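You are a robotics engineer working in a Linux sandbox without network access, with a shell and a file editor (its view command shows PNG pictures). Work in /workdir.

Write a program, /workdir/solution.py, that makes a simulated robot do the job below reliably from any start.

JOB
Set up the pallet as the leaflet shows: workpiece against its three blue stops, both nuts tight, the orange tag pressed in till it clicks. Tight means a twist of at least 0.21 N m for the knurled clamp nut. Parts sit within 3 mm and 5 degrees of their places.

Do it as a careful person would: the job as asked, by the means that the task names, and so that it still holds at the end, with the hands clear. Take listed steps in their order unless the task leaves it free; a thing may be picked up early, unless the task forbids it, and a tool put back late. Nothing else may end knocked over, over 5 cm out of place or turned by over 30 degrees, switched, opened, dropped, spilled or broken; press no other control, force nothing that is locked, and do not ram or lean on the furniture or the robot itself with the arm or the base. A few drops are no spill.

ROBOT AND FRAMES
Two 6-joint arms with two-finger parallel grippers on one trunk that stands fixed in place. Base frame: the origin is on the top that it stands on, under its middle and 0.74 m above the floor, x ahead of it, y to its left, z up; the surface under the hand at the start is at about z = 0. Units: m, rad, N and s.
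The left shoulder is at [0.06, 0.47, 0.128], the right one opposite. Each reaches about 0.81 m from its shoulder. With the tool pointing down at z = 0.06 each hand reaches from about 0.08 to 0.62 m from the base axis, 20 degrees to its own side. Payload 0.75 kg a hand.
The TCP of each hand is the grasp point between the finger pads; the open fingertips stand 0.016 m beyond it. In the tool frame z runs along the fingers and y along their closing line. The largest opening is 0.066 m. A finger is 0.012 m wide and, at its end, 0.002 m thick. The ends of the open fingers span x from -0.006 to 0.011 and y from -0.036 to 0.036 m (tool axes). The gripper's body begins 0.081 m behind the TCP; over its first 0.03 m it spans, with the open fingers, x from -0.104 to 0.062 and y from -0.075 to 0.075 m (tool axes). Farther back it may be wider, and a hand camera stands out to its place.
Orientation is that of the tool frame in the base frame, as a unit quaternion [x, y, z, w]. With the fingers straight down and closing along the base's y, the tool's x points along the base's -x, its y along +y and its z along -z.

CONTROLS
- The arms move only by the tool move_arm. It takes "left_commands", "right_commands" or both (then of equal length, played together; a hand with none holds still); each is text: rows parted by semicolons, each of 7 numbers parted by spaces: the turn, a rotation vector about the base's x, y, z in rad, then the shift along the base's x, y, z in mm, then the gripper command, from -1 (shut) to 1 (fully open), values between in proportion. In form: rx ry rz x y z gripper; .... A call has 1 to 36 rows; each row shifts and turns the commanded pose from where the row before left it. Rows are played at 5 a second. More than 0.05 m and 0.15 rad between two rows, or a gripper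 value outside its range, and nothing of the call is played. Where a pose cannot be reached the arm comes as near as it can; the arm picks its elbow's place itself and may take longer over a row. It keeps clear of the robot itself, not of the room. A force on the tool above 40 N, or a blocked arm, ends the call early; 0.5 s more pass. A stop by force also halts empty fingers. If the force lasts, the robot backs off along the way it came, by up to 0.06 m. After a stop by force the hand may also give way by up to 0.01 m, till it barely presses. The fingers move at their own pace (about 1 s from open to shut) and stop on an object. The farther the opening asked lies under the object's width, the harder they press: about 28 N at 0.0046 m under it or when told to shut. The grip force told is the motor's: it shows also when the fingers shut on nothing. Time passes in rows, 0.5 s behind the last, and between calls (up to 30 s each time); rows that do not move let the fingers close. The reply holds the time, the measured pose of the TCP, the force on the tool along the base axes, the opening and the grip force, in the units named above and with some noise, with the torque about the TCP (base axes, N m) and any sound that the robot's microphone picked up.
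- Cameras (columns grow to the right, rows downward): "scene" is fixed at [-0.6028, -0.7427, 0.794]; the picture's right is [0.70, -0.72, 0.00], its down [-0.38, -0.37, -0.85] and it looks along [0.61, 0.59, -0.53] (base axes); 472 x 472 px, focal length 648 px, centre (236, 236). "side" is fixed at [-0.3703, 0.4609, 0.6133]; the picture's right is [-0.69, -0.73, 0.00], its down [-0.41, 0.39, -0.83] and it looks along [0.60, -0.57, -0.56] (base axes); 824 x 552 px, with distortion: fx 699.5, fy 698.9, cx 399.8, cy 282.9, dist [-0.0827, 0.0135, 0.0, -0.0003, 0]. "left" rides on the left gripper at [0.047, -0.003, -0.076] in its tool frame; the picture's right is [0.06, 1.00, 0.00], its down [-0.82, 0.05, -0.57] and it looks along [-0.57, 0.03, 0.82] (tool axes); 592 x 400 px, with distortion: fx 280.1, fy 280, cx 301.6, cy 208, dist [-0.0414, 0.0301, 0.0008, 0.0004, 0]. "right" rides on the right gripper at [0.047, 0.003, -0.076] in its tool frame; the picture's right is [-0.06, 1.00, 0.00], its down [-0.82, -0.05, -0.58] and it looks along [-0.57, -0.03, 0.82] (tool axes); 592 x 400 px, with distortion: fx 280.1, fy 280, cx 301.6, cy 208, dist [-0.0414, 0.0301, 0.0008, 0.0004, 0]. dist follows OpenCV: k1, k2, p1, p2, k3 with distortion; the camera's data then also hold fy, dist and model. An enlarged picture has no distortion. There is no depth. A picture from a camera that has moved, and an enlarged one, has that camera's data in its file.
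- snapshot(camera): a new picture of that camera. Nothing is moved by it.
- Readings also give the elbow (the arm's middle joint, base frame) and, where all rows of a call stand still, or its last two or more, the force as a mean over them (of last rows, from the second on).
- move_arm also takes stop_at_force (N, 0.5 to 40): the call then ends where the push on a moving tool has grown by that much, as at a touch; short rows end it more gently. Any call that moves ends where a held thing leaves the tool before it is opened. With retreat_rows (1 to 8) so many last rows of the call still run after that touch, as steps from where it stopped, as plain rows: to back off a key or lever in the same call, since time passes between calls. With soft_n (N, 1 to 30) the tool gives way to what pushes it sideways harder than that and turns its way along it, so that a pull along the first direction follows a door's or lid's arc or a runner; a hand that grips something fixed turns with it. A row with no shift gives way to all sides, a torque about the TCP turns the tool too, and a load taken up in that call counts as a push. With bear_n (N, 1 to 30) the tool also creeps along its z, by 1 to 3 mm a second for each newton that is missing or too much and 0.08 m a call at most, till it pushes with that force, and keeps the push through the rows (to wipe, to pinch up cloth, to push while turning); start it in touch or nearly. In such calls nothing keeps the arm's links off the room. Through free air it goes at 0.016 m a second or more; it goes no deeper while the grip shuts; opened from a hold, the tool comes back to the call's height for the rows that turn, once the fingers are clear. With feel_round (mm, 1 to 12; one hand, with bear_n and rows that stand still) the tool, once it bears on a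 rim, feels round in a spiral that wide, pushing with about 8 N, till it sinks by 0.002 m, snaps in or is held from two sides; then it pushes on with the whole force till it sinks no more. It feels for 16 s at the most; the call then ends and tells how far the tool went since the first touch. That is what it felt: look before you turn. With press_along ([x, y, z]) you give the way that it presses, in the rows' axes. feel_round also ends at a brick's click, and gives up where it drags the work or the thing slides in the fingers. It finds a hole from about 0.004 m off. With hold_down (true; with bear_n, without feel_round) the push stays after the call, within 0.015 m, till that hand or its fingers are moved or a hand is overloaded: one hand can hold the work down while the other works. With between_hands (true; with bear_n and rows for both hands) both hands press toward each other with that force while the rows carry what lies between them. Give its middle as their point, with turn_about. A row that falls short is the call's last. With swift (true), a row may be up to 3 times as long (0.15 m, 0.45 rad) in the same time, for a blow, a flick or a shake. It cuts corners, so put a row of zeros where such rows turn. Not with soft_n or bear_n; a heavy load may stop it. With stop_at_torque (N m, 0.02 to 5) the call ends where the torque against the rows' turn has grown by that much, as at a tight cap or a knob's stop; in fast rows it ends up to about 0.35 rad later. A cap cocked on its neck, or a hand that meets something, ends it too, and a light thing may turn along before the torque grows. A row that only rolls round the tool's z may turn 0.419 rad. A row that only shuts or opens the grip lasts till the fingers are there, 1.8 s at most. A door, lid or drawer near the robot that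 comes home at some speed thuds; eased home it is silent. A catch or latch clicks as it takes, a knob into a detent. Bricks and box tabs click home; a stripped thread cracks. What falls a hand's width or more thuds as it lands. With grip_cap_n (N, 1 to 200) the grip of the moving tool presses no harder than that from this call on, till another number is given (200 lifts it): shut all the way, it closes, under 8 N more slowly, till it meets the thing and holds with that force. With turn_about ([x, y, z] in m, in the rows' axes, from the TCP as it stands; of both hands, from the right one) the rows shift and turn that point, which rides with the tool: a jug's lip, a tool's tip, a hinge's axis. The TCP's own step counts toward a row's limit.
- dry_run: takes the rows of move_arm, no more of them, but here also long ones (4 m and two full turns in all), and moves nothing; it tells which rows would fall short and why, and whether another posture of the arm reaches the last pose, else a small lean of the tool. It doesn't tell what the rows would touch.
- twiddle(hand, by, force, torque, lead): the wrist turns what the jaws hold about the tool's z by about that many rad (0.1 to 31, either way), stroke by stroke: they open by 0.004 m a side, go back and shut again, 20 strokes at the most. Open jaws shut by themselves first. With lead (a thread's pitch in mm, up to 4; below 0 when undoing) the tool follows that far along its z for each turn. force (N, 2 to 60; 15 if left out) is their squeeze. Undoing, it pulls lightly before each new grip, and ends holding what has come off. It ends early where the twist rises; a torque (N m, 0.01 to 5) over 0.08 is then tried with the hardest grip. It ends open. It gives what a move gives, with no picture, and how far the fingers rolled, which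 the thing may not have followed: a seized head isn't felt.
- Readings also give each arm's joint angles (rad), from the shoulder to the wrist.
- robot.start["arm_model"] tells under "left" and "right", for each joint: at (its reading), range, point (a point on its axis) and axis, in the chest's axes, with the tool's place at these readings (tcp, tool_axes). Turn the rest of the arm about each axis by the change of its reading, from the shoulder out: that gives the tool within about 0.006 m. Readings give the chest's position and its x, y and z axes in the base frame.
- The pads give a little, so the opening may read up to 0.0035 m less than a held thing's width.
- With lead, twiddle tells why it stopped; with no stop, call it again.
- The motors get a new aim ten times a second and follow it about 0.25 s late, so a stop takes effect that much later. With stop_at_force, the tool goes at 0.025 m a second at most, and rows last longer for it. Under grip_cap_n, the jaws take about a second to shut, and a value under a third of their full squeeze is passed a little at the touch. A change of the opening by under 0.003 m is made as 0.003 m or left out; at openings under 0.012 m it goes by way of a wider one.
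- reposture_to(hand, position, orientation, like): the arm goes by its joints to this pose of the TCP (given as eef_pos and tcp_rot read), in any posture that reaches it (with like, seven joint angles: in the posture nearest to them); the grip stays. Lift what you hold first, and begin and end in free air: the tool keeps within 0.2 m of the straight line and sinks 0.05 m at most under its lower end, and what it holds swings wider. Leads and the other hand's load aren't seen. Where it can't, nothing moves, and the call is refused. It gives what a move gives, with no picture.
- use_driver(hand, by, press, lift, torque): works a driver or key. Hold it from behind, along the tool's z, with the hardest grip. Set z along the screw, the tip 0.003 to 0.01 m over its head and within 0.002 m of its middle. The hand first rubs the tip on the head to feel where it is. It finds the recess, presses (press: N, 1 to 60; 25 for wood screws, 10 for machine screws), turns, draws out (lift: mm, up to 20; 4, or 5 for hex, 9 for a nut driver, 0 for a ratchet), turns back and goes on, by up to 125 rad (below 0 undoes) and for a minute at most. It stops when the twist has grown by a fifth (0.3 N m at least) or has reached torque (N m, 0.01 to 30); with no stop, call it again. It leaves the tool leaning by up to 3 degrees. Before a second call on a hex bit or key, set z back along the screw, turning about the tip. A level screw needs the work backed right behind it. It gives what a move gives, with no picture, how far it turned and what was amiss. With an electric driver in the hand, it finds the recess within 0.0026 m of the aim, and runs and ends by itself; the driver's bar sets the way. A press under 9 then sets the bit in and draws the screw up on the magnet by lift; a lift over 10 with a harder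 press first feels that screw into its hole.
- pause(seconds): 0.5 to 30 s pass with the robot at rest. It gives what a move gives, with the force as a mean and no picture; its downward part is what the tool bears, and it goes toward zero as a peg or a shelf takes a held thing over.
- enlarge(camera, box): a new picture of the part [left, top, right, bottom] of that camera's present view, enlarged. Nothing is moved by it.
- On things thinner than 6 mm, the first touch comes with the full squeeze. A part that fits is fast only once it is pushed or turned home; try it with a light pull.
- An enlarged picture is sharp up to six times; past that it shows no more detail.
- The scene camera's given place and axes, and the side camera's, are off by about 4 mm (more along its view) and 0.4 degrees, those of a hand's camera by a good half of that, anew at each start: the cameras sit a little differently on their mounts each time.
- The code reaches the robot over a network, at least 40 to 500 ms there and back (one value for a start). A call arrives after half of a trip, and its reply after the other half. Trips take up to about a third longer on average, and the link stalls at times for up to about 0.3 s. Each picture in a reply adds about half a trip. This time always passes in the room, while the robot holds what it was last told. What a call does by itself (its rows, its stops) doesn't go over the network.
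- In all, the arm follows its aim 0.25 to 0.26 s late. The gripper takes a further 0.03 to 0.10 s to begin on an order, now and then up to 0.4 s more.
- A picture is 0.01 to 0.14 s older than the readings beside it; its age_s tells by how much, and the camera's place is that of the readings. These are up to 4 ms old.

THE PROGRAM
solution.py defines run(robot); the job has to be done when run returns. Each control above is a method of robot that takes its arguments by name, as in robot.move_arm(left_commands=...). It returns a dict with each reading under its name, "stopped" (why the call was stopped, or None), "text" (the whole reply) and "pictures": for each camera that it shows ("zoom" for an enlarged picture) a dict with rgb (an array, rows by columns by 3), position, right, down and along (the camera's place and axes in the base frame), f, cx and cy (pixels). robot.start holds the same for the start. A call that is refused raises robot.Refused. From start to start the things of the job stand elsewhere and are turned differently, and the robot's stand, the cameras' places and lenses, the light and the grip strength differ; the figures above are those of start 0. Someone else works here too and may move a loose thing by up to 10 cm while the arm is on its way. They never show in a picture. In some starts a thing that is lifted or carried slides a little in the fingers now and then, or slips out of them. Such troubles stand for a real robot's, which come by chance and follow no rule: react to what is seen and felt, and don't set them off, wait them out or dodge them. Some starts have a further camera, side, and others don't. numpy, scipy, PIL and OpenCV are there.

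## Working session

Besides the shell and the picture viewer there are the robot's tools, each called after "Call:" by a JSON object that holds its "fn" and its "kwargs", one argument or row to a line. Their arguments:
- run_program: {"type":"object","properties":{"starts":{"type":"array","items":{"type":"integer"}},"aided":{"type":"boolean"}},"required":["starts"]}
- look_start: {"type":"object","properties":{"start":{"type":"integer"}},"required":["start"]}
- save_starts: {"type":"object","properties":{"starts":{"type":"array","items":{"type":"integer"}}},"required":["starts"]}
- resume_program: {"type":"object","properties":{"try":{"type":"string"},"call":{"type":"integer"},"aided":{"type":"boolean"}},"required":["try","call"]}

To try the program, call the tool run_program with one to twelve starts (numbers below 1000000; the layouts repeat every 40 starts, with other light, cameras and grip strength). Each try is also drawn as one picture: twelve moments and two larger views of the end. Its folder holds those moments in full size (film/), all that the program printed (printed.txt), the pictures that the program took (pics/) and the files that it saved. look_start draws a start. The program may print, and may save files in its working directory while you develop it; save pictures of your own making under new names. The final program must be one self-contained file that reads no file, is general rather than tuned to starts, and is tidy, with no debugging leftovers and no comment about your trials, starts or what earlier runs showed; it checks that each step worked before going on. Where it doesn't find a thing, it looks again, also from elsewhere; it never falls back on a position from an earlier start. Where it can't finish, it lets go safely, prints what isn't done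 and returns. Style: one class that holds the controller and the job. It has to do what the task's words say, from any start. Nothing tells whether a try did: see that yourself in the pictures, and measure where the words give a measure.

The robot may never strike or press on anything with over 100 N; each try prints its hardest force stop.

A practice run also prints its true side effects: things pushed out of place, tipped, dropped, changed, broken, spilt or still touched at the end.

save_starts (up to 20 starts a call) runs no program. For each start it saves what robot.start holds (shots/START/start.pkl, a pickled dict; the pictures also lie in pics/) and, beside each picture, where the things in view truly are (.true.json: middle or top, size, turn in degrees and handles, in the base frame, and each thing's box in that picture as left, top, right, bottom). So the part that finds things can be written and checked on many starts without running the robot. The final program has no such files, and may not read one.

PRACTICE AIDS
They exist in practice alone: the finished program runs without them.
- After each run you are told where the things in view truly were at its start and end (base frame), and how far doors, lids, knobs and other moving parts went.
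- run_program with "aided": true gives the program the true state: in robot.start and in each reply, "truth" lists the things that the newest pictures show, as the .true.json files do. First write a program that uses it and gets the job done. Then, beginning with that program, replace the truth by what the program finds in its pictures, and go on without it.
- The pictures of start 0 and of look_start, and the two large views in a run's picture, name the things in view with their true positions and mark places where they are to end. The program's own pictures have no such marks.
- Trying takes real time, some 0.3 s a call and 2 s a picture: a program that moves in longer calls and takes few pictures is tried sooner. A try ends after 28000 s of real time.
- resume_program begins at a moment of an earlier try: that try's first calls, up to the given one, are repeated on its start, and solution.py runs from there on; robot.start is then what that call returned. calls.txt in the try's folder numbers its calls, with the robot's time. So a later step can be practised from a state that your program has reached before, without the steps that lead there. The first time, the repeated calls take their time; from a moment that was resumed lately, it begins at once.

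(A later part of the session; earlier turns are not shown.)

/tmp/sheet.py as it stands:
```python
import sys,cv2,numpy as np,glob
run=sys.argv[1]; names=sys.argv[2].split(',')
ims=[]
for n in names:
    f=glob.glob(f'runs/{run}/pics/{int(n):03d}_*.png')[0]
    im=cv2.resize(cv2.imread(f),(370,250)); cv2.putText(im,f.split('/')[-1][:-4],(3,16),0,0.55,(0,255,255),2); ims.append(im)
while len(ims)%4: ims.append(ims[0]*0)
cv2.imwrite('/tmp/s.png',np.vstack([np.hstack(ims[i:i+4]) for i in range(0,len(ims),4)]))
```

View /tmp/ends_051.png

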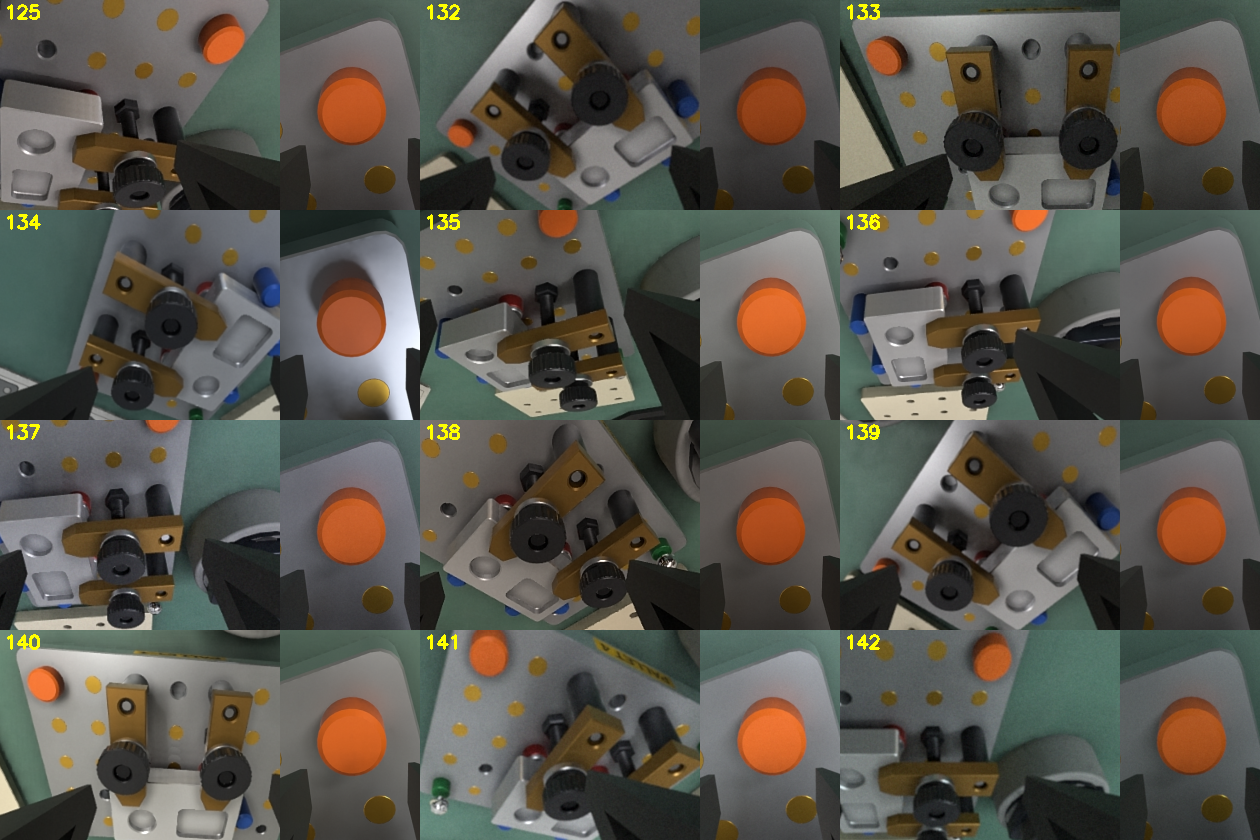

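View /tmp/s.png

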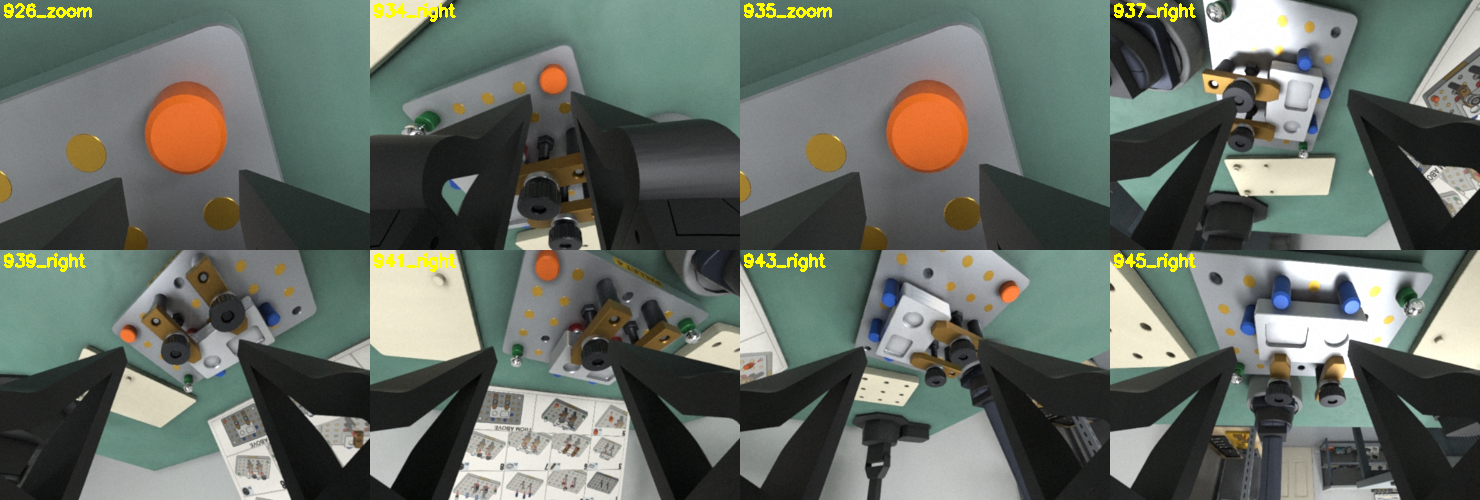

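Call:
{"fn": "run_program", "kwargs": {
  "starts": [143,144,145,146,147,148,149,150,151,152,153,154]
}}

```text
start 143: the program ran to its end; ended at 1399 s after 885 calls; force stops 0; side effects: none; picture: runs/052_start143/film.png
truly, at the start (base frame, m): grid pallet middle [0.19, -0.025, 0.047], turned 2.0 degrees; rest pad middle [0.192, 0.255, 0.013], turned 134.0 degrees; rest pad middle [0.106, 0.175, 0.022], turned -90.0 degrees; rest pad middle [0.253, 0.068, 0.013], turned -111.0 degrees; stop pin middle [0.071, 0.216, 0.022], turned 160.0 degrees; stop pin middle [0.198, 0.175, 0.031], turned -90.0 degrees; stop pin middle [0.198, 0.129, 0.031], turned -90.0 degrees; heel post middle [0.244, 0.221, 0.038], turned -90.0 degrees; heel post middle [0.212, 0.097, 0.03], turned 93.0 degrees; datum ball middle [0.136, 0.275, 0.008], turned -179.0 degrees; datum ball middle [0.152, 0.175, 0.031], turned -90.0 degrees; aluminium workpiece middle [0.216, -0.277, 0.025], turned -97.0 degrees; strap clamp middle [0.166, -0.207, 0.019], turned -4.0 degrees; thick washer middle [0.056, -0.205, 0.023], turned -97.0 degrees; strap clamp middle [0.115, -0.285, 0.019], turned -97.0 degrees; thick washer middle [0.043, -0.308, 0.023], turned -97.0 degrees
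truly, at the end (base frame, m): grid pallet middle [0.19, -0.025, 0.047], turned 2.0 degrees; rest pad middle [0.16, -0.026, 0.025], turned 145.0 degrees; rest pad middle [0.189, 0.005, 0.026], turned -178.0 degrees; rest pad middle [0.22, -0.024, 0.025], turned -152.0 degrees; stop pin middle [0.129, 0.003, 0.035], turned -100.0 degrees; stop pin middle [0.218, 0.036, 0.035], turned 6.0 degrees; stop pin middle [0.158, 0.034, 0.035], turned 148.0 degrees; heel post middle [0.162, -0.086, 0.042], turned 73.0 degrees; heel post middle [0.222, -0.084, 0.042], turned 114.0 degrees; datum ball middle [0.102, -0.088, 0.035], turned 87.0 degrees; datum ball middle [0.278, 0.038, 0.035], turned 58.0 degrees; aluminium workpiece middle [0.187, -0.002, 0.05], turned 1.0 degrees; strap clamp middle [0.221, -0.055, 0.068], turned 1.0 degrees; thick washer middle [0.22, -0.054, 0.077], turned 5.0 degrees; strap clamp middle [0.161, -0.057, 0.068], turned 1.0 degrees; thick washer middle [0.161, -0.056, 0.077], turned -93.0 degrees
carry out: right arm: stopped in row 10 (right hand): the held thing left the tool; the commanded pose is now the measured one
recover: the rest pad has slipped out
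The pallet is set up.

start 144: the program ran to its end; ended at 1632 s after 842 calls; force stops 0; side effects: none; picture: runs/052_start144/film.png
truly, at the start (base frame, m): grid pallet middle [0.145, -0.04, 0.047], turned -90.0 degrees; rest pad middle [0.106, 0.221, 0.022], turned -90.0 degrees; rest pad middle [0.106, 0.175, 0.022], turned -90.0 degrees; rest pad middle [0.11, 0.09, 0.01], turned 180.0 degrees; stop pin middle [0.198, 0.221, 0.031], turned -90.0 degrees; stop pin middle [0.198, 0.175, 0.031], turned -90.0 degrees; stop pin middle [0.198, 0.129, 0.031], turned -90.0 degrees; heel post middle [0.311, 0.24, 0.009], turned -90.0 degrees; heel post middle [0.244, 0.175, 0.038], turned -90.0 degrees; datum ball middle [0.152, 0.221, 0.031], turned -90.0 degrees; datum ball middle [0.152, 0.175, 0.031], turned -90.0 degrees; aluminium workpiece middle [0.254, -0.29, 0.025], turned -101.0 degrees; strap clamp middle [0.161, -0.252, 0.019], turned -101.0 degrees; thick washer middle [0.099, -0.208, 0.023], turned -101.0 degrees; strap clamp middle [0.153, -0.291, 0.019], turned -101.0 degrees; thick washer middle [0.08, -0.31, 0.023], turned -101.0 degrees
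truly, at the end (base frame, m): grid pallet middle [0.145, -0.04, 0.047], turned -90.0 degrees; rest pad middle [0.145, -0.01, 0.025], turned 13.0 degrees; rest pad middle [0.175, -0.04, 0.026], turned 68.0 degrees; rest pad middle [0.145, -0.07, 0.025], turned 132.0 degrees; stop pin middle [0.175, 0.02, 0.035], turned -124.0 degrees; stop pin middle [0.205, -0.07, 0.035], turned 112.0 degrees; stop pin middle [0.205, -0.01, 0.035], turned 33.0 degrees; heel post middle [0.085, -0.01, 0.042], turned -52.0 degrees; heel post middle [0.085, -0.07, 0.042], turned -176.0 degrees; datum ball middle [0.085, 0.05, 0.035], turned -40.0 degrees; datum ball middle [0.205, -0.13, 0.035], turned 131.0 degrees; aluminium workpiece middle [0.168, -0.037, 0.05], turned -91.0 degrees; strap clamp middle [0.114, -0.07, 0.068], turned -90.0 degrees; thick washer middle [0.115, -0.07, 0.077], turned 159.0 degrees; strap clamp middle [0.114, -0.01, 0.068], turned -89.0 degrees; thick washer middle [0.115, -0.01, 0.077], turned 138.0 degrees
The pallet is set up.

start 145: the program ran to its end; ended at 1611 s after 1025 calls; force stops 0; side effects: none; picture: runs/052_start145/film.png
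truly, at the start (base frame, m): grid pallet middle [0.145, -0.04, 0.047], turned -90.0 degrees; rest pad middle [0.106, 0.221, 0.022], turned -90.0 degrees; rest pad middle [0.106, 0.175, 0.022], turned -90.0 degrees; rest pad middle [0.106, 0.129, 0.022], turned -90.0 degrees; stop pin middle [0.305, 0.242, 0.008], turned -91.0 degrees; stop pin middle [0.226, 0.098, 0.022], turned -147.0 degrees; stop pin middle [0.198, 0.129, 0.031], turned -90.0 degrees; heel post middle [0.267, 0.097, 0.03], turned 103.0 degrees; heel post middle [0.244, 0.175, 0.038], turned -90.0 degrees; datum ball middle [0.129, 0.254, 0.022], turned 91.0 degrees; datum ball middle [0.152, 0.175, 0.031], turned -90.0 degrees; aluminium workpiece middle [0.178, -0.232, 0.025], turned -77.0 degrees; strap clamp middle [0.083, -0.245, 0.019], turned -87.0 degrees; thick washer middle [0.012, -0.217, 0.023], turned -87.0 degrees; strap clamp middle [0.085, -0.285, 0.019], turned -87.0 degrees; thick washer middle [0.018, -0.321, 0.023], turned -87.0 degrees
truly, at the end (base frame, m): grid pallet middle [0.145, -0.04, 0.047], turned -90.0 degrees; rest pad middle [0.145, -0.07, 0.025], turned 153.0 degrees; rest pad middle [0.145, -0.01, 0.025], turned 150.0 degrees; rest pad middle [0.175, -0.04, 0.026], turned 153.0 degrees; stop pin middle [0.175, 0.02, 0.035], turned -9.0 degrees; stop pin middle [0.205, -0.07, 0.035], turned 79.0 degrees; stop pin middle [0.205, -0.01, 0.035], turned -11.0 degrees; heel post middle [0.085, -0.07, 0.042], turned -101.0 degrees; heel post middle [0.085, -0.01, 0.042], turned 54.0 degrees; datum ball middle [0.085, 0.05, 0.035], turned -124.0 degrees; datum ball middle [0.205, -0.13, 0.035], turned 131.0 degrees; aluminium workpiece middle [0.168, -0.037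, 0.05], turned -90.0 degrees; strap clamp middle [0.114, -0.069, 0.068], turned -90.0 degrees; thick washer middle [0.115, -0.07, 0.077], turned 12.0 degrees; strap clamp middle [0.114, -0.009, 0.068], turned -90.0 degrees; thick washer middle [0.115, -0.01, 0.077], turned 120.0 degrees
carry out: no stop pin is to be seen
The pallet is set up.

start 146: the program ran to its end; ended at 1147 s after 791 calls; force stops 0; side effects: none; picture: runs/052_start146/film.png
truly, at the start (base frame, m): grid pallet middle [0.145, -0.04, 0.047], turned -90.0 degrees; rest pad middle [0.106, 0.221, 0.022], turned -90.0 degrees; rest pad middle [0.106, 0.175, 0.022], turned -90.0 degrees; rest pad middle [0.025, 0.119, 0.013], turned -87.0 degrees; stop pin middle [0.114, 0.255, 0.022], turned 15.0 degrees; stop pin middle [0.22, 0.097, 0.022], turned 90.0 degrees; stop pin middle [0.198, 0.129, 0.031], turned -90.0 degrees; heel post middle [0.278, 0.182, 0.03], turned 161.0 degrees; heel post middle [0.244, 0.175, 0.038], turned -90.0 degrees; datum ball middle [0.297, 0.233, 0.008], turned 86.0 degrees; datum ball middle [0.152, 0.175, 0.031], turned -90.0 degrees; aluminium workpiece middle [0.183, -0.258, 0.025], turned -103.0 degrees; strap clamp middle [0.091, -0.23, 0.019], turned -89.0 degrees; thick washer middle [0.021, -0.199, 0.023], turned -89.0 degrees; strap clamp middle [0.092, -0.27, 0.019], turned -89.0 degrees; thick washer middle [0.023, -0.303, 0.023], turned -89.0 degrees
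truly, at the end (base frame, m): grid pallet middle [0.145, -0.04, 0.047], turned -90.0 degrees; rest pad middle [0.145, -0.01, 0.025], turned -30.0 degrees; rest pad middle [0.175, -0.04, 0.026], turned 140.0 degrees; rest pad middle [0.145, -0.07, 0.025], turned 165.0 degrees; stop pin middle [0.175, 0.02, 0.035], turned 106.0 degrees; stop pin middle [0.205, -0.07, 0.035], turned 101.0 degrees; stop pin middle [0.205, -0.01, 0.035], turned 35.0 degrees; heel post middle [0.085, -0.01, 0.042], turned 92.0 degrees; heel post middle [0.085, -0.07, 0.042], turned 117.0 degrees; datum ball middle [0.085, 0.05, 0.035], turned -71.0 degrees; datum ball middle [0.205, -0.13, 0.035], turned 54.0 degrees; aluminium workpiece middle [0.168, -0.038, 0.05], turned -90.0 degrees; strap clamp middle [0.114, -0.07, 0.068], turned -90.0 degrees; thick washer middle [0.115, -0.07, 0.077], turned 64.0 degrees; strap clamp middle [0.114, -0.01, 0.068], turned -90.0 degrees; thick washer middle [0.115, -0.01, 0.077], turned 150.0 degrees
carry out: left arm: stopped in row 3 (left hand): the held thing left the tool; the commanded pose is now the measured one
recover: the rest pad has slipped out
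The pallet is set up.

start 147: the program ran to its end; ended at 1145 s after 819 calls; force stops 0; side effects: none; picture: runs/052_start147/film.png
truly, at the start (base frame, m): grid pallet middle [0.145, -0.04, 0.047], turned -90.0 degrees; rest pad middle [0.106, 0.221, 0.022], turned -90.0 degrees; rest pad middle [0.106, 0.175, 0.022], turned -90.0 degrees; rest pad middle [0.106, 0.129, 0.022], turned -90.0 degrees; stop pin middle [0.198, 0.221, 0.031], turned -90.0 degrees; stop pin middle [0.198, 0.175, 0.031], turned -90.0 degrees; stop pin middle [0.244, 0.073, 0.008], turned 179.0 degrees; heel post middle [0.279, 0.2, 0.03], turned 56.0 degrees; heel post middle [0.072, 0.196, 0.03], turned -102.0 degrees; datum ball middle [0.196, 0.255, 0.022], turned -163.0 degrees; datum ball middle [0.152, 0.175, 0.031], turned -90.0 degrees; aluminium workpiece middle [0.228, -0.29, 0.025], turned -100.0 degrees; strap clamp middle [0.135, -0.253, 0.019], turned -100.0 degrees; thick washer middle [0.072, -0.209, 0.023], turned -100.0 degrees; strap clamp middle [0.127, -0.292, 0.019], turned -100.0 degrees; thick washer middle [0.054, -0.311, 0.023], turned -100.0 degrees
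truly, at the end (base frame, m): grid pallet middle [0.145, -0.04, 0.047], turned -90.0 degrees; rest pad middle [0.145, -0.07, 0.025], turned 145.0 degrees; rest pad middle [0.145, -0.01, 0.025], turned -164.0 degrees; rest pad middle [0.175, -0.04, 0.026], turned 166.0 degrees; stop pin middle [0.205, -0.07, 0.035], turned 79.0 degrees; stop pin middle [0.205, -0.01, 0.035], turned 12.0 degrees; stop pin middle [0.175, 0.02, 0.035], turned 61.0 degrees; heel post middle [0.085, -0.07, 0.042], turned -30.0 degrees; heel post middle [0.085, -0.01, 0.042], turned -23.0 degrees; datum ball middle [0.085, 0.05, 0.035], turned 124.0 degrees; datum ball middle [0.205, -0.13, 0.035], turned 125.0 degrees; aluminium workpiece middle [0.168, -0.038, 0.05], turned -90.0 degrees; strap clamp middle [0.114, -0.07, 0.068], turned -90.0 degrees; thick washer middle [0.115, -0.069, 0.077], turned -21.0 degrees; strap clamp middle [0.114, -0.009, 0.068], turned -90.0 degrees; thick washer middle [0.115, -0.01, 0.077], turned 143.0 degrees
carry out: left arm: stopped in row 13 (left hand): the held thing left the tool; the commanded pose is now the measured one
recover: the datum ball has slipped out
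The pallet is set up.

start 148: the program ran to its end; ended at 2051 s after 982 calls; force stops 0; side effects: none; picture: runs/052_start148/film.png
truly, at the start (base frame, m): grid pallet middle [0.145, -0.04, 0.047], turned -90.0 degrees; rest pad middle [0.106, 0.224, 0.022], turned -93.0 degrees; rest pad middle [0.103, 0.178, 0.022], turned -93.0 degrees; rest pad middle [0.1, 0.132, 0.022], turned -93.0 degrees; stop pin middle [0.197, 0.219, 0.031], turned -93.0 degrees; stop pin middle [0.238, 0.077, 0.008], turned 16.0 degrees; stop pin middle [0.192, 0.127, 0.031], turned -93.0 degrees; heel post middle [0.309, 0.203, 0.009], turned -94.0 degrees; heel post middle [0.241, 0.17, 0.038], turned -93.0 degrees; datum ball middle [0.152, 0.221, 0.031], turned -93.0 degrees; datum ball middle [0.149, 0.176, 0.031], turned -93.0 degrees; aluminium workpiece middle [0.209, -0.274, 0.025], turned -93.0 degrees; strap clamp middle [0.111, -0.25, 0.019], turned -93.0 degrees; thick washer middle [0.044, -0.214, 0.023], turned -93.0 degrees; strap clamp middle [0.109, -0.29, 0.019], turned -93.0 degrees; thick washer middle [0.038, -0.318, 0.023], turned -93.0 degrees
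truly, at the end (base frame, m): grid pallet middle [0.145, -0.04, 0.047], turned -90.0 degrees; rest pad middle [0.145, -0.07, 0.026], turned 156.0 degrees; rest pad middle [0.145, -0.01, 0.026], turned 161.0 degrees; rest pad middle [0.175, -0.04, 0.026], turned 100.0 degrees; stop pin middle [0.205, -0.07, 0.035], turned 56.0 degrees; stop pin middle [0.175, 0.02, 0.035], turned 179.0 degrees; stop pin middle [0.205, -0.01, 0.035], turned 56.0 degrees; heel post middle [0.084, -0.01, 0.045], turned 152.0 degrees; heel post middle [0.085, -0.07, 0.042], turned 178.0 degrees; datum ball middle [0.085, 0.05, 0.035], turned -58.0 degrees; datum ball middle [0.205, -0.13, 0.035], turned 126.0 degrees; aluminium workpiece middle [0.169, -0.038, 0.051], turned -90.0 degrees; strap clamp middle [0.114, -0.07, 0.069], turned -90.0 degrees; thick washer middle [0.115, -0.07, 0.077], turned 175.0 degrees; strap clamp middle [0.114, -0.01, 0.075], turned -90.0 degrees; thick washer middle [0.115, -0.01, 0.084], turned 46.0 degrees
carry out: left arm: stopped in row 5 (left hand): the held thing left the tool; the commanded pose is now the measured one
recover: the rest pad has slipped out
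carry out: the washer does not sit right
carry out: the washer does not sit right
carry out: no way to take what looks like a washer
carry out: no washer is to be seen
carry out: no washer is to be seen
carry out: no washer is to be seen
Not done: washer, nut, nut, tag

start 149: the program ran to its end; ended at 1156 s after 767 calls; force stops 0; side effects: none; picture: runs/052_start149/film.png
truly, at the start (base frame, m): grid pallet middle [0.145, -0.04, 0.047], turned -90.0 degrees; rest pad middle [0.128, 0.224, 0.022], turned -88.0 degrees; rest pad middle [0.032, 0.174, 0.01], turned 92.0 degrees; rest pad middle [0.132, 0.132, 0.022], turned -88.0 degrees; stop pin middle [0.22, 0.228, 0.031], turned -88.0 degrees; stop pin middle [0.222, 0.182, 0.031], turned -88.0 degrees; stop pin middle [0.267, 0.098, 0.022], turned -30.0 degrees; heel post middle [0.266, 0.23, 0.038], turned -88.0 degrees; heel post middle [0.268, 0.184, 0.038], turned -88.0 degrees; datum ball middle [0.174, 0.226, 0.031], turned -88.0 degrees; datum ball middle [0.176, 0.18, 0.031], turned -88.0 degrees; aluminium workpiece middle [0.274, -0.277, 0.025], turned 76.0 degrees; strap clamp middle [0.208, -0.241, 0.019], turned 3.0 degrees; thick washer middle [0.1, -0.226, 0.023], turned -97.0 degrees; strap clamp middle [0.089, -0.271, 0.019], turned 76.0 degrees; thick washer middle [0.088, -0.329, 0.023], turned -97.0 degrees
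truly, at the end (base frame, m): grid pallet middle [0.145, -0.04, 0.047], turned -90.0 degrees; rest pad middle [0.145, -0.01, 0.025], turned 18.0 degrees; rest pad middle [0.145, -0.07, 0.025], turned 91.0 degrees; rest pad middle [0.175, -0.04, 0.026], turned 142.0 degrees; stop pin middle [0.175, 0.02, 0.035], turned -79.0 degrees; stop pin middle [0.205, -0.07, 0.035], turned 101.0 degrees; stop pin middle [0.205, -0.01, 0.035], turned -57.0 degrees; heel post middle [0.085, -0.01, 0.042], turned -61.0 degrees; heel post middle [0.085, -0.07, 0.042], turned -171.0 degrees; datum ball middle [0.085, 0.05, 0.035], turned -59.0 degrees; datum ball middle [0.205, -0.13, 0.035], turned 137.0 degrees; aluminium workpiece middle [0.168, -0.037, 0.05], turned -90.0 degrees; strap clamp middle [0.114, -0.07, 0.068], turned -90.0 degrees; thick washer middle [0.115, -0.069, 0.077], turned 23.0 degrees; strap clamp middle [0.114, -0.009, 0.068], turned -90.0 degrees; thick washer middle [0.115, -0.01, 0.077], turned 159.0 degrees
The pallet is set up.

start 150: the program ran to its end; ended at 1398 s after 919 calls; force stops 0; side effects: none; picture: runs/052_start150/film.png
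truly, at the start (base frame, m): grid pallet middle [0.145, -0.04, 0.047], turned -90.0 degrees; rest pad middle [0.106, 0.221, 0.022], turned -90.0 degrees; rest pad middle [0.027, 0.173, 0.013], turned -150.0 degrees; rest pad middle [0.106, 0.129, 0.022], turned -90.0 degrees; stop pin middle [0.205, 0.251, 0.022], turned -155.0 degrees; stop pin middle [0.198, 0.175, 0.031], turned -90.0 degrees; stop pin middle [0.198, 0.129, 0.031], turned -90.0 degrees; heel post middle [0.279, 0.235, 0.03], turned -99.0 degrees; heel post middle [0.244, 0.175, 0.038], turned -90.0 degrees; datum ball middle [0.277, 0.095, 0.022], turned -14.0 degrees; datum ball middle [0.152, 0.175, 0.031], turned -90.0 degrees; aluminium workpiece middle [0.263, -0.265, 0.025], turned -88.0 degrees; strap clamp middle [0.163, -0.249, 0.019], turned -88.0 degrees; thick washer middle [0.093, -0.219, 0.023], turned -88.0 degrees; strap clamp middle [0.165, -0.289, 0.019], turned -88.0 degrees; thick washer middle [0.097, -0.323, 0.023], turned -88.0 degrees
truly, at the end (base frame, m): grid pallet middle [0.145, -0.04, 0.047], turned -90.0 degrees; rest pad middle [0.145, -0.01, 0.025], turned 8.0 degrees; rest pad middle [0.145, -0.07, 0.025], turned 122.0 degrees; rest pad middle [0.175, -0.04, 0.026], turned 159.0 degrees; stop pin middle [0.175, 0.02, 0.035], turned -129.0 degrees; stop pin middle [0.205, -0.07, 0.035], turned 117.0 degrees; stop pin middle [0.205, -0.01, 0.035], turned 66.0 degrees; heel post middle [0.085, -0.01, 0.042], turned 74.0 degrees; heel post middle [0.085, -0.07, 0.042], turned -148.0 degrees; datum ball middle [0.205, -0.13, 0.035], turned -157.0 degrees; datum ball middle [0.085, 0.05, 0.035], turned 127.0 degrees; aluminium workpiece middle [0.168, -0.038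, 0.05], turned -91.0 degrees; strap clamp middle [0.114, -0.07, 0.068], turned -91.0 degrees; thick washer middle [0.115, -0.07, 0.077], turned 166.0 degrees; strap clamp middle [0.114, -0.01, 0.068], turned -90.0 degrees; thick washer middle [0.115, -0.01, 0.077], turned 171.0 degrees
carry out: the rest pad is not where it was
carry out: left arm: stopped in row 7 (left hand): the held thing left the tool; the commanded pose is now the measured one
recover: the datum ball has slipped out
The pallet is set up.

start 151: the program ran to its end; ended at 1452 s after 896 calls; force stops 0; side effects: none; picture: runs/052_start151/film.png
truly, at the start (base frame, m): grid pallet middle [0.145, -0.04, 0.047], turned -90.0 degrees; rest pad middle [0.193, 0.254, 0.013], turned 102.0 degrees; rest pad middle [0.106, 0.175, 0.022], turned -90.0 degrees; rest pad middle [0.212, 0.085, 0.01], turned -176.0 degrees; stop pin middle [0.198, 0.221, 0.031], turned -90.0 degrees; stop pin middle [0.198, 0.175, 0.031], turned -90.0 degrees; stop pin middle [0.26, 0.068, 0.008], turned 1.0 degrees; heel post middle [0.278, 0.22, 0.03], turned 19.0 degrees; heel post middle [0.244, 0.175, 0.038], turned -90.0 degrees; datum ball middle [0.152, 0.221, 0.031], turned -90.0 degrees; datum ball middle [0.152, 0.175, 0.031], turned -90.0 degrees; aluminium workpiece middle [0.262, -0.26, 0.025], turned -85.0 degrees; strap clamp middle [0.162, -0.248, 0.019], turned -85.0 degrees; thick washer middle [0.09, -0.222, 0.023], turned -85.0 degrees; strap clamp middle [0.165, -0.288, 0.019], turned -85.0 degrees; thick washer middle [0.099, -0.326, 0.023], turned -85.0 degrees
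truly, at the end (base frame, m): grid pallet middle [0.145, -0.04, 0.047], turned -90.0 degrees; rest pad middle [0.145, -0.01, 0.025], turned -155.0 degrees; rest pad middle [0.175, -0.04, 0.026], turned 158.0 degrees; rest pad middle [0.145, -0.07, 0.025], turned -31.0 degrees; stop pin middle [0.205, -0.07, 0.035], turned 101.0 degrees; stop pin middle [0.205, -0.01, 0.035], turned 33.0 degrees; stop pin middle [0.175, 0.02, 0.035], turned -57.0 degrees; heel post middle [0.085, -0.01, 0.042], turned 104.0 degrees; heel post middle [0.085, -0.07, 0.042], turned -149.0 degrees; datum ball middle [0.085, 0.05, 0.035], turned -7.0 degrees; datum ball middle [0.205, -0.13, 0.035], turned 134.0 degrees; aluminium workpiece middle [0.168, -0.037, 0.05], turned -90.0 degrees; strap clamp middle [0.114, -0.069, 0.068], turned -90.0 degrees; thick washer middle [0.115, -0.069, 0.077], turned 154.0 degrees; strap clamp middle [0.114, -0.01, 0.068], turned -89.0 degrees; thick washer middle [0.115, -0.01, 0.077], turned -167.0 degrees
carry out: right arm: stopped in row 9 (right hand): the held thing left the tool; the commanded pose is now the measured one
recover: the tag has slipped out
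carry out: no way to fit the tag as it was held
The pallet is set up.

start 152: the program ran to its end; ended at 1520 s after 876 calls; force stops 0; side effects: none; picture: runs/052_start152/film.png
truly, at the start (base frame, m): grid pallet middle [0.145, -0.04, 0.047], turned -90.0 degrees; rest pad middle [0.106, 0.221, 0.022], turned -90.0 degrees; rest pad middle [0.106, 0.175, 0.022], turned -90.0 degrees; rest pad middle [0.106, 0.129, 0.022], turned -90.0 degrees; stop pin middle [0.198, 0.251, 0.022], turned -90.0 degrees; stop pin middle [0.198, 0.175, 0.031], turned -90.0 degrees; stop pin middle [0.192, 0.089, 0.018], turned -46.0 degrees; heel post middle [0.28, 0.193, 0.03], turned 120.0 degrees; heel post middle [0.242, 0.066, 0.009], turned 176.0 degrees; datum ball middle [0.152, 0.221, 0.031], turned -90.0 degrees; datum ball middle [0.152, 0.175, 0.031], turned -90.0 degrees; aluminium workpiece middle [0.235, -0.287, 0.025], turned -97.0 degrees; strap clamp middle [0.139, -0.256, 0.019], turned -97.0 degrees; thick washer middle [0.074, -0.216, 0.023], turned -97.0 degrees; strap clamp middle [0.134, -0.296, 0.019], turned -97.0 degrees; thick washer middle [0.062, -0.32, 0.023], turned -97.0 degrees
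truly, at the end (base frame, m): grid pallet middle [0.145, -0.04, 0.047], turned -90.0 degrees; rest pad middle [0.145, -0.07, 0.025], turned 170.0 degrees; rest pad middle [0.145, -0.01, 0.025], turned 159.0 degrees; rest pad middle [0.175, -0.04, 0.026], turned 142.0 degrees; stop pin middle [0.205, -0.07, 0.035], turned 17.0 degrees; stop pin middle [0.205, -0.01, 0.035], turned 2.0 degrees; stop pin middle [0.175, 0.02, 0.035], turned -101.0 degrees; heel post middle [0.085, -0.07, 0.042], turned -23.0 degrees; heel post middle [0.085, -0.01, 0.042], turned -149.0 degrees; datum ball middle [0.085, 0.05, 0.035], turned -77.0 degrees; datum ball middle [0.205, -0.13, 0.035], turned 43.0 degrees; aluminium workpiece middle [0.168, -0.037, 0.05], turned -90.0 degrees; strap clamp middle [0.114, -0.07, 0.068], turned -90.0 degrees; thick washer middle [0.115, -0.069, 0.077], turned -22.0 degrees; strap clamp middle [0.114, -0.01, 0.068], turned -89.0 degrees; thick washer middle [0.115, -0.01, 0.077], turned 144.0 degrees
carry out: the stop pin won't go in
carry out: the tag won't go in
The pallet is set up.

start 153: the program ran to its end; ended at 1484 s after 804 calls; force stops 0; side effects: none; picture: runs/052_start153/film.png
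truly, at the start (base frame, m): grid pallet middle [0.145, -0.04, 0.047], turned -90.0 degrees; rest pad middle [0.272, 0.294, 0.013], turned 137.0 degrees; rest pad middle [0.258, 0.047, 0.013], turned -25.0 degrees; rest pad middle [0.106, 0.129, 0.022], turned -90.0 degrees; stop pin middle [0.071, 0.245, 0.022], turned -173.0 degrees; stop pin middle [0.198, 0.175, 0.031], turned -90.0 degrees; stop pin middle [0.198, 0.129, 0.031], turned -90.0 degrees; heel post middle [0.184, 0.253, 0.03], turned -173.0 degrees; heel post middle [0.244, 0.175, 0.038], turned -90.0 degrees; datum ball middle [0.152, 0.221, 0.031], turned -90.0 degrees; datum ball middle [0.152, 0.175, 0.031], turned -90.0 degrees; aluminium workpiece middle [0.191, -0.248, 0.025], turned -88.0 degrees; strap clamp middle [0.1, -0.246, 0.019], turned -97.0 degrees; thick washer middle [0.036, -0.206, 0.023], turned -97.0 degrees; strap clamp middle [0.095, -0.286, 0.019], turned -97.0 degrees; thick washer middle [0.023, -0.309, 0.023], turned -97.0 degrees
truly, at the end (base frame, m): grid pallet middle [0.145, -0.04, 0.047], turned -90.0 degrees; rest pad middle [0.145, -0.07, 0.025], turned 92.0 degrees; rest pad middle [0.145, -0.01, 0.025], turned 68.0 degrees; rest pad middle [0.175, -0.04, 0.026], turned 107.0 degrees; stop pin middle [0.175, 0.02, 0.035], turned -130.0 degrees; stop pin middle [0.205, -0.07, 0.035], turned 46.0 degrees; stop pin middle [0.205, -0.01, 0.035], turned -124.0 degrees; heel post middle [0.085, -0.01, 0.042], turned -116.0 degrees; heel post middle [0.085, -0.07, 0.042], turned -153.0 degrees; datum ball middle [0.085, 0.05, 0.035], turned -68.0 degrees; datum ball middle [0.205, -0.13, 0.035], turned 54.0 degrees; aluminium workpiece middle [0.168, -0.038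, 0.05], turned -91.0 degrees; strap clamp middle [0.114, -0.069, 0.068], turned -90.0 degrees; thick washer middle [0.115, -0.07, 0.077], turned 25.0 degrees; strap clamp middle [0.114, -0.01, 0.068], turned -90.0 degrees; thick washer middle [0.115, -0.01, 0.077], turned -98.0 degrees
The pallet is set up.

start 154: the program ran to its end; ended at 1132 s after 785 calls; force stops 0; side effects: none; picture: runs/052_start154/film.png
truly, at the start (base frame, m): grid pallet middle [0.145, -0.04, 0.047], turned -90.0 degrees; rest pad middle [0.09, 0.242, 0.022], turned -87.0 degrees; rest pad middle [0.092, 0.196, 0.022], turned -87.0 degrees; rest pad middle [0.094, 0.15, 0.022], turned -87.0 degrees; stop pin middle [0.114, 0.096, 0.022], turned -80.0 degrees; stop pin middle [0.184, 0.2, 0.031], turned -87.0 degrees; stop pin middle [0.186, 0.154, 0.031], turned -87.0 degrees; heel post middle [0.227, 0.248, 0.038], turned -87.0 degrees; heel post middle [0.23, 0.202, 0.038], turned -87.0 degrees; datum ball middle [0.28, 0.131, 0.022], turned -161.0 degrees; datum ball middle [0.138, 0.198, 0.031], turned -87.0 degrees; aluminium workpiece middle [0.227, -0.298, 0.025], turned 89.0 degrees; strap clamp middle [0.134, -0.246, 0.019], turned -92.0 degrees; thick washer middle [0.066, -0.211, 0.023], turned -92.0 degrees; strap clamp middle [0.133, -0.286, 0.019], turned -92.0 degrees; thick washer middle [0.063, -0.315, 0.023], turned -92.0 degrees
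truly, at the end (base frame, m): grid pallet middle [0.145, -0.04, 0.047], turned -90.0 degrees; rest pad middle [0.145, -0.07, 0.025], turned 27.0 degrees; rest pad middle [0.145, -0.01, 0.025], turned -169.0 degrees; rest pad middle [0.175, -0.04, 0.026], turned 138.0 degrees; stop pin middle [0.205, -0.01, 0.035], turned 79.0 degrees; stop pin middle [0.175, 0.02, 0.035], turned -11.0 degrees; stop pin middle [0.205, -0.07, 0.035], turned 123.0 degrees; heel post middle [0.085, -0.01, 0.042], turned -29.0 degrees; heel post middle [0.085, -0.07, 0.042], turned 163.0 degrees; datum ball middle [0.205, -0.13, 0.035], turned 10.0 degrees; datum ball middle [0.085, 0.05, 0.035], turned 27.0 degrees; aluminium workpiece middle [0.168, -0.037, 0.05], turned -90.0 degrees; strap clamp middle [0.114, -0.07, 0.068], turned -90.0 degrees; thick washer middle [0.115, -0.069, 0.077], turned -125.0 degrees; strap clamp middle [0.114, -0.01, 0.068], turned -90.0 degrees; thick washer middle [0.115, -0.009, 0.077], turned 179.0 degrees
carry out: the datum ball is not to be made out in the fingers
The pallet is set up.
```

```bash
cd /workdir; cat src/m3_things.py; ls runs/052_start148/pics/*.png | sed 's/.*\///;s/.png//' | sort -n | awk -F_ '$1>330 && $1<760' | tr '\n' ' '; cat runs/052_start148/calls.txt | sed -n 1,5p
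```

```text
# ---------------------------------------------------------------- the things of the job

PALLET_TOP, PITCH, STUD_TOP = 24.0, 30.0, 70.0
FINGERTIP, LENS_PLACE = np.array([2.0, 0.0, 16.0]), np.array([47.0, 2.9, -75.7])
SIGHT_LINE = np.linspace(LENS_PLACE, FINGERTIP, 11)[2:8]
PALLET_ROWS = ("o.ooo.o", "..S.S..", "..o.o..", ".o.o.o.", "o.o.o.o")  # hole, plug or stud


def site(column, row):
    return np.array([(column - 4) * PITCH, (row - 3) * PITCH])


def pallet_shape():
    pieces, marks = [slab(METAL, rounded(220, 160, 8), -PALLET_TOP, 0)], []
    for row, signs in enumerate(PALLET_ROWS, 1):
        for column, sign in enumerate(signs, 1):
            centre = site(column, row)
            if sign == "S":
                pieces += [turned(BLACK, [(5, 0), (5, STUD_TOP - 1), (4, STUD_TOP)], centre),
                           turned(OTHER, [(8.5, 0), (8.5, 8)], centre)]
            elif sign == "o":
                marks.append(mark(DIM, circle(5.6, centre), 0, trust=0.2))
            else:
                marks.append(mark(BROWN, circle(5.35, centre), 0, trust=2.0))
    plugs = np.array([face.corners.mean(axis=0) for face in marks if face.colour == BROWN])
    return shape("pallet", pieces, marks, 2.0, colour=METAL, plugs=plugs, height=PALLET_TOP)


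def tray_shapes():
    holes = np.delete(grid((-69, -23, 23, 69), (-46, 0, 46)), 9, axis=0)
    rack = shape("pin tray", [slab(CREAM, rounded(180, 134, 6), -21, 0)],
                 [mark(OTHER, circle(5.4, centre), 0) for centre in holes], 2.0,
                 colour=CREAM, height=21.0)
    tray = shape("clamp tray", [slab(CREAM, rounded(230, 150, 6), -13, 0)], (), 2.0,
                 colour=CREAM, height=13.0)
    return rack, tray


def grasp_table(model, holds):
    """Tool poses in a part's frame. A hold gives a point, the part's width there and how far
    the fingertips reach past the point. Grasps of one kind differ only by a spin of the part."""
    spins = about(Z, np.arange(0, 360, 180 if model.flat else 15) * DEG)
    own, rows = Record(model=model, pose=np.eye(4)), []
    for point, width, depth in holds:
        leaning = about(Y, np.arange(0, 360, 10) * DEG) @ shift(depth * Z - FINGERTIP)
        for tool in leaning[clearance(hand_shape(width + 2), shift(point) @ leaning, [own]) > 0.3]:
            end_on = abs(unit(carry(tool, LENS_PLACE))[2]) ** 16 * (not model.flat)
            rows += [(shift(point) @ spin @ tool, width, 6 / depth + 2 * end_on,
                      len(rows) + k * model.flat)
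                     for k, spin in enumerate(spins)]
    return Record(**dict(zip(("poses", "widths", "costs", "kinds"), map(np.array, zip(*rows)))))


def part_shape(name, colour, pieces, holds, marks=(), flat=False, tilts=(55, 90)):
    """A loose part. Its origin is the middle of its seat, and its z points up once it is fitted.
    It is sought in each way that it may rest, about the heart of its main piece."""
    heart = pieces[0].centre
    angles = grid(np.arange(0, 360, 30), tilts)
    angles = np.vstack([angles] + [[(0, 0), (0, 180)]] * (not flat)) * DEG
    rests = about(Z, angles[:, 0]) @ about(X, angles[:, 1]) @ shift(-heart)
    reverse = shift(heart) @ about(Z if flat else Y, np.pi) @ shift(-heart)
    model = shape(name, pieces, marks, colour=colour, heart=heart, rests=rests, reverse=reverse,
                  flat=flat)
    model.grasps = grasp_table(model, holds)
    return model


def part_shapes():
    def shank(colour=METAL):
        return disc(colour, 5, -12, 0, 0.8)

    def creases(*rings):
        return [mark(CREASE, circle(radius), height) for radius, height in rings]

    sphere = [(8 * np.cos(a), 24 + 8 * np.sin(a)) for a in np.linspace(-80, 80, 9) * DEG]
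    nose = np.array([(-40, -11), (28, -11), (38, -6), (38, 6), (28, 11), (-40, 11)])
    block = rounded(100, 58, 3)
    by_shank = (-7.5 * Z, 10, 4)
    return {model.name: model for model in (
        part_shape("workpiece", METAL,
                   [slab(METAL, block, 23, 24, 0, 1), slab(OTHER, block, 0, 23, 1)],
                   [((x, 0, 14), 58, 8) for x in (0, -8, 8)],
                   [mark(OTHER, rounded(40, 29, 5, (-22, 7)), 24),
                    mark(OTHER, circle(12, (26, 7)), 24)], flat=True, tilts=[0]),
        part_shape("strap", BROWN, [slab(BROWN, nose, 0, 12, 0.8, 0.8)],
                   [((x, 0, 7), 22, 4.5) for x in (0, -8, 8, -16, 16, -24, 22)],
                   [mark(OTHER, circle(6.3), 12), mark(OTHER, circle(5.3, (-30, 0)), 12)],
                   flat=True, tilts=(0, 90)),
        part_shape("stop pin", BLUE, [disc(BLUE, 8, 0, 32, 0.4, 2), shank()],
                   [(height * Z, 16, depth) for height, depth in ((22, 9), (24, 5), (8, 5))]
                   + [by_shank], creases((8, 30), (6, 32))),
        part_shape("rest pad", RED,
                   [disc(RED, 10, 0, 11, 0.4, 0.8), disc(METAL, 9, 11, 14, 0, 0.6), shank()],
                   [(7 * Z, 20, 4.5), by_shank]),
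        part_shape("datum ball", GREEN, [disc(GREEN, 8, 0, 12, 0.4, 0.6), disc(OTHER, 3.5, 12, 17),
                                         turned(CHROME, sphere), shank()],
                   [(7.5 * Z, 16, 5), (9 * Z, 16, 4), by_shank]),
        part_shape("tag", ORANGE, [disc(ORANGE, 10, 0, 14, 0.4, 1.5), shank(ORANGE)],
                   [(8 * Z, 20, 4.5), (9.5 * Z, 20, 4), by_shank], creases((10, 12.5), (8.5, 14))),
        part_shape("heel post", BLACK,
                   [disc(BLACK, 9, 0, 38, 0.4, 0.6), disc(METAL, 4, 38, 47, 0, 1.5), shank()],
                   [(height * Z, 18, depth) for height, depth in ((28, 9), (29, 5), (9, 5))]),
        part_shape("nut", BLACK, [disc(BLACK, 14.9, 6, 18, 0.8, 1), disc(BLACK, 10, 0, 6)],
                   [(12 * Z, 30, 6)], [mark(OTHER, circle(6), 18, trust=0.3)]),
        part_shape("washer", METAL, [disc(METAL, 13, 4.5, 5, 0, 0.5), disc(OTHER, 13, 0, 4.5, 0.5)],
                   [(3 * Z, 26, 1.5), (2.5 * Z, 26, 6)], [mark(OTHER, circle(5.8), 5, trust=0.3)]))}


# The leaflet's steps in their order. Each has a part and its place in the pallet's frame, and how
# far above that place the part meets its hole or stud, is let go, and then comes to rest.
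STEPS = [Record(name=name, place=shift([*site(*hole), height]) @ about(Z, spin * DEG), rim=rim,
                drop=drop, proud=proud)
         for name, holes, height, spin, rim, drop, proud in (
             ("rest pad", [(4, 4), (3, 3), (5, 3)], 0, 0, 12, 0, 0),
             ("stop pin", [(3, 5), (5, 5), (2, 4)], 0, 0, 12, 0, 0),
             ("datum ball", [(7, 5), (1, 1)], 0, 0, 12, 0, 0),
             ("heel post", [(5, 1), (3, 1)], 0, 0, 12, 0, 0),
             ("workpiece", [(4 - 2 / PITCH, 3 + 23 / PITCH)], 14, 0, 0, 0, 0),
             ("strap", [(5, 2), (3, 2)], 38, 90, 32, 0, 0),
             ("washer", [(5, 2), (3, 2)], 50, 0, 20, 6, 0),
             ("nut", [(5, 2), (3, 2)], 55, 0, 15, 9, 9),
             ("tag", [(7, 1)], 0, 0, 12, 3, 2)) for hole in holes]


BESIDE_STOPS = np.array([2.0, -3.0, 0.0])  # where the workpiece is lowered, from its place


def sits_right(step, frame):
    """Whether a part with this pose in the pallet's frame is as it should be once let go."""
    x, y, z = (frame - step.place)[:3, 3]
    tilt = angle_between(frame[:3, 2], Z)
    spin = angle_between(frame[:3, 0], step.place[:3, 0]) * (step.name in ("workpiece", "strap"))
    if step.name == "workpiece" and max(x + 7 * spin, 30 * spin - y) > 0.7:
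        return False
    return np.hypot(x, y) < 2.5 and z < step.proud + 2.2 and max(tilt, spin) < 3.5 * DEG
332_zoom 338_zoom 340_zoom 341_right 344_right 346_right 351_zoom 354_right 355_zoom 359_zoom 361_zoom 367_zoom 369_zoom 370_left 372_left 376_left 380_zoom 384_left 385_zoom 389_zoom 391_zoom 396_zoom 398_zoom 399_left 401_left 403_left 413_zoom 416_left 417_zoom 420_zoom 422_zoom 426_zoom 428_zoom 429_left 431_left 435_left 444_zoom 447_left 448_zoom 450_left 452_left 455_left 457_left 461_zoom 463_zoom 470_zoom 472_zoom 476_zoom 478_zoom 485_zoom 486_right 487_zoom 489_zoom 490_right 491_zoom 492_right 494_right 497_right 501_zoom 505_right 506_zoom 508_right 510_right 512_right 514_right 516_right 519_zoom 521_zoom 527_zoom 529_zoom 530_right 533_right 535_right 542_right 543_zoom 546_zoom 548_zoom 553_zoom 555_zoom 556_right 558_right 560_right 570_zoom 573_right 574_zoom 577_zoom 579_zoom 585_zoom 587_zoom 588_right 590_right 592_right 602_zoom 605_right 606_zoom 609_zoom 611_zoom 616_zoom 618_zoom 619_right 621_right 624_right 632_zoom 637_right 638_zoom 641_zoom 643_zoom 651_zoom 653_zoom 654_right 656_right 658_right 662_zoom 665_right 666_zoom 671_right 674_right 676_right 678_right 682_zoom 684_zoom 694_zoom 696_zoom 697_left 699_left 702_left 706_zoom 711_left 712_zoom 717_right 719_right 721_right 723_right 727_left 729_left 731_left 734_left 736_left 738_left 740_left 742_left 744_left 746_left 748_left 750_left 752_left 754_left 756_left 759_right 1 3.1 s move_arm
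2 6.1 s move_arm
3 6.5 s snapshot
4 9.7 s move_arm
5 10.1 s snapshot
```

```bash
cd /workdir && rm -f /tmp/ends_052.png; python3 dev/ends.py 052
```

```text
(no output)
```

View /tmp/ends_052.png

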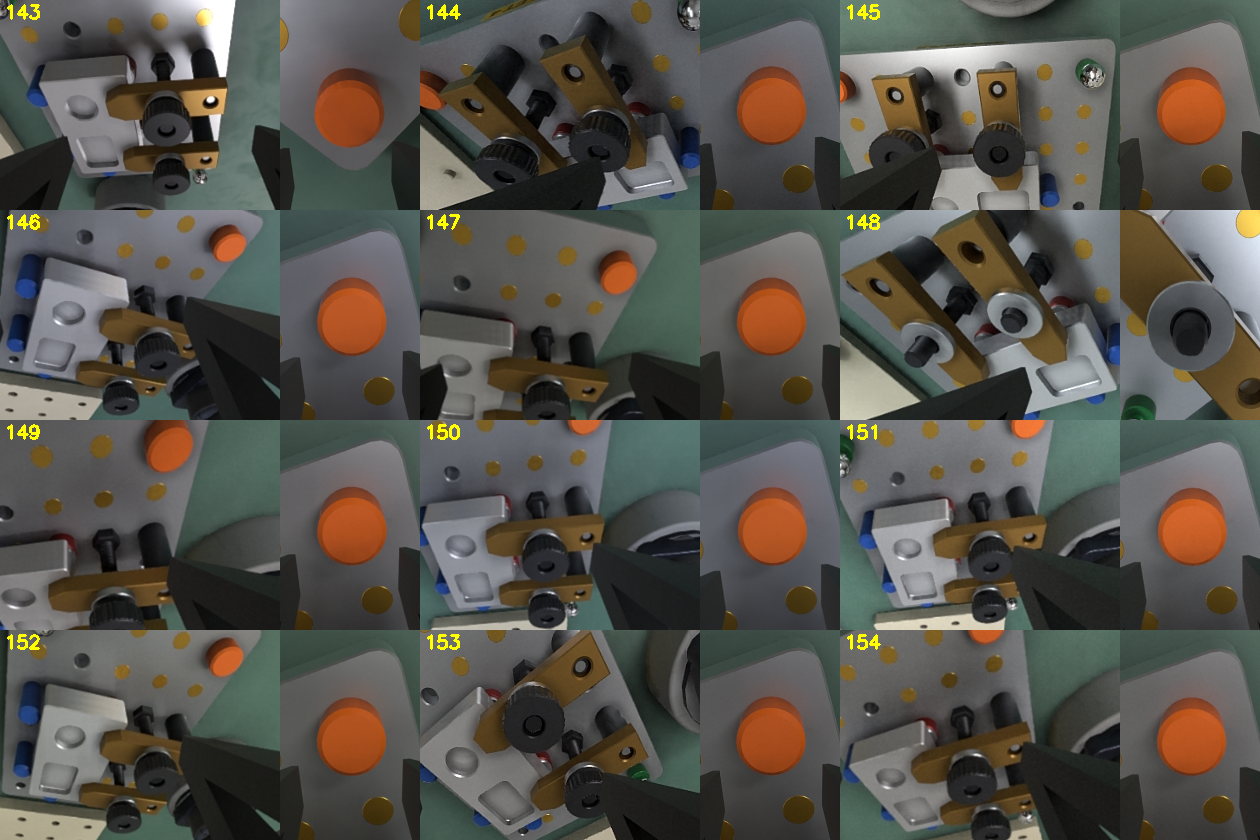

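```bash
cd /workdir && rm -f /tmp/s.png; python3 /tmp/sheet.py 052_start148 403,416,417,435,447,448,450,455,535,542,543,560,573,574,606,624,637,638,666,671
```

```text
(no output)
```

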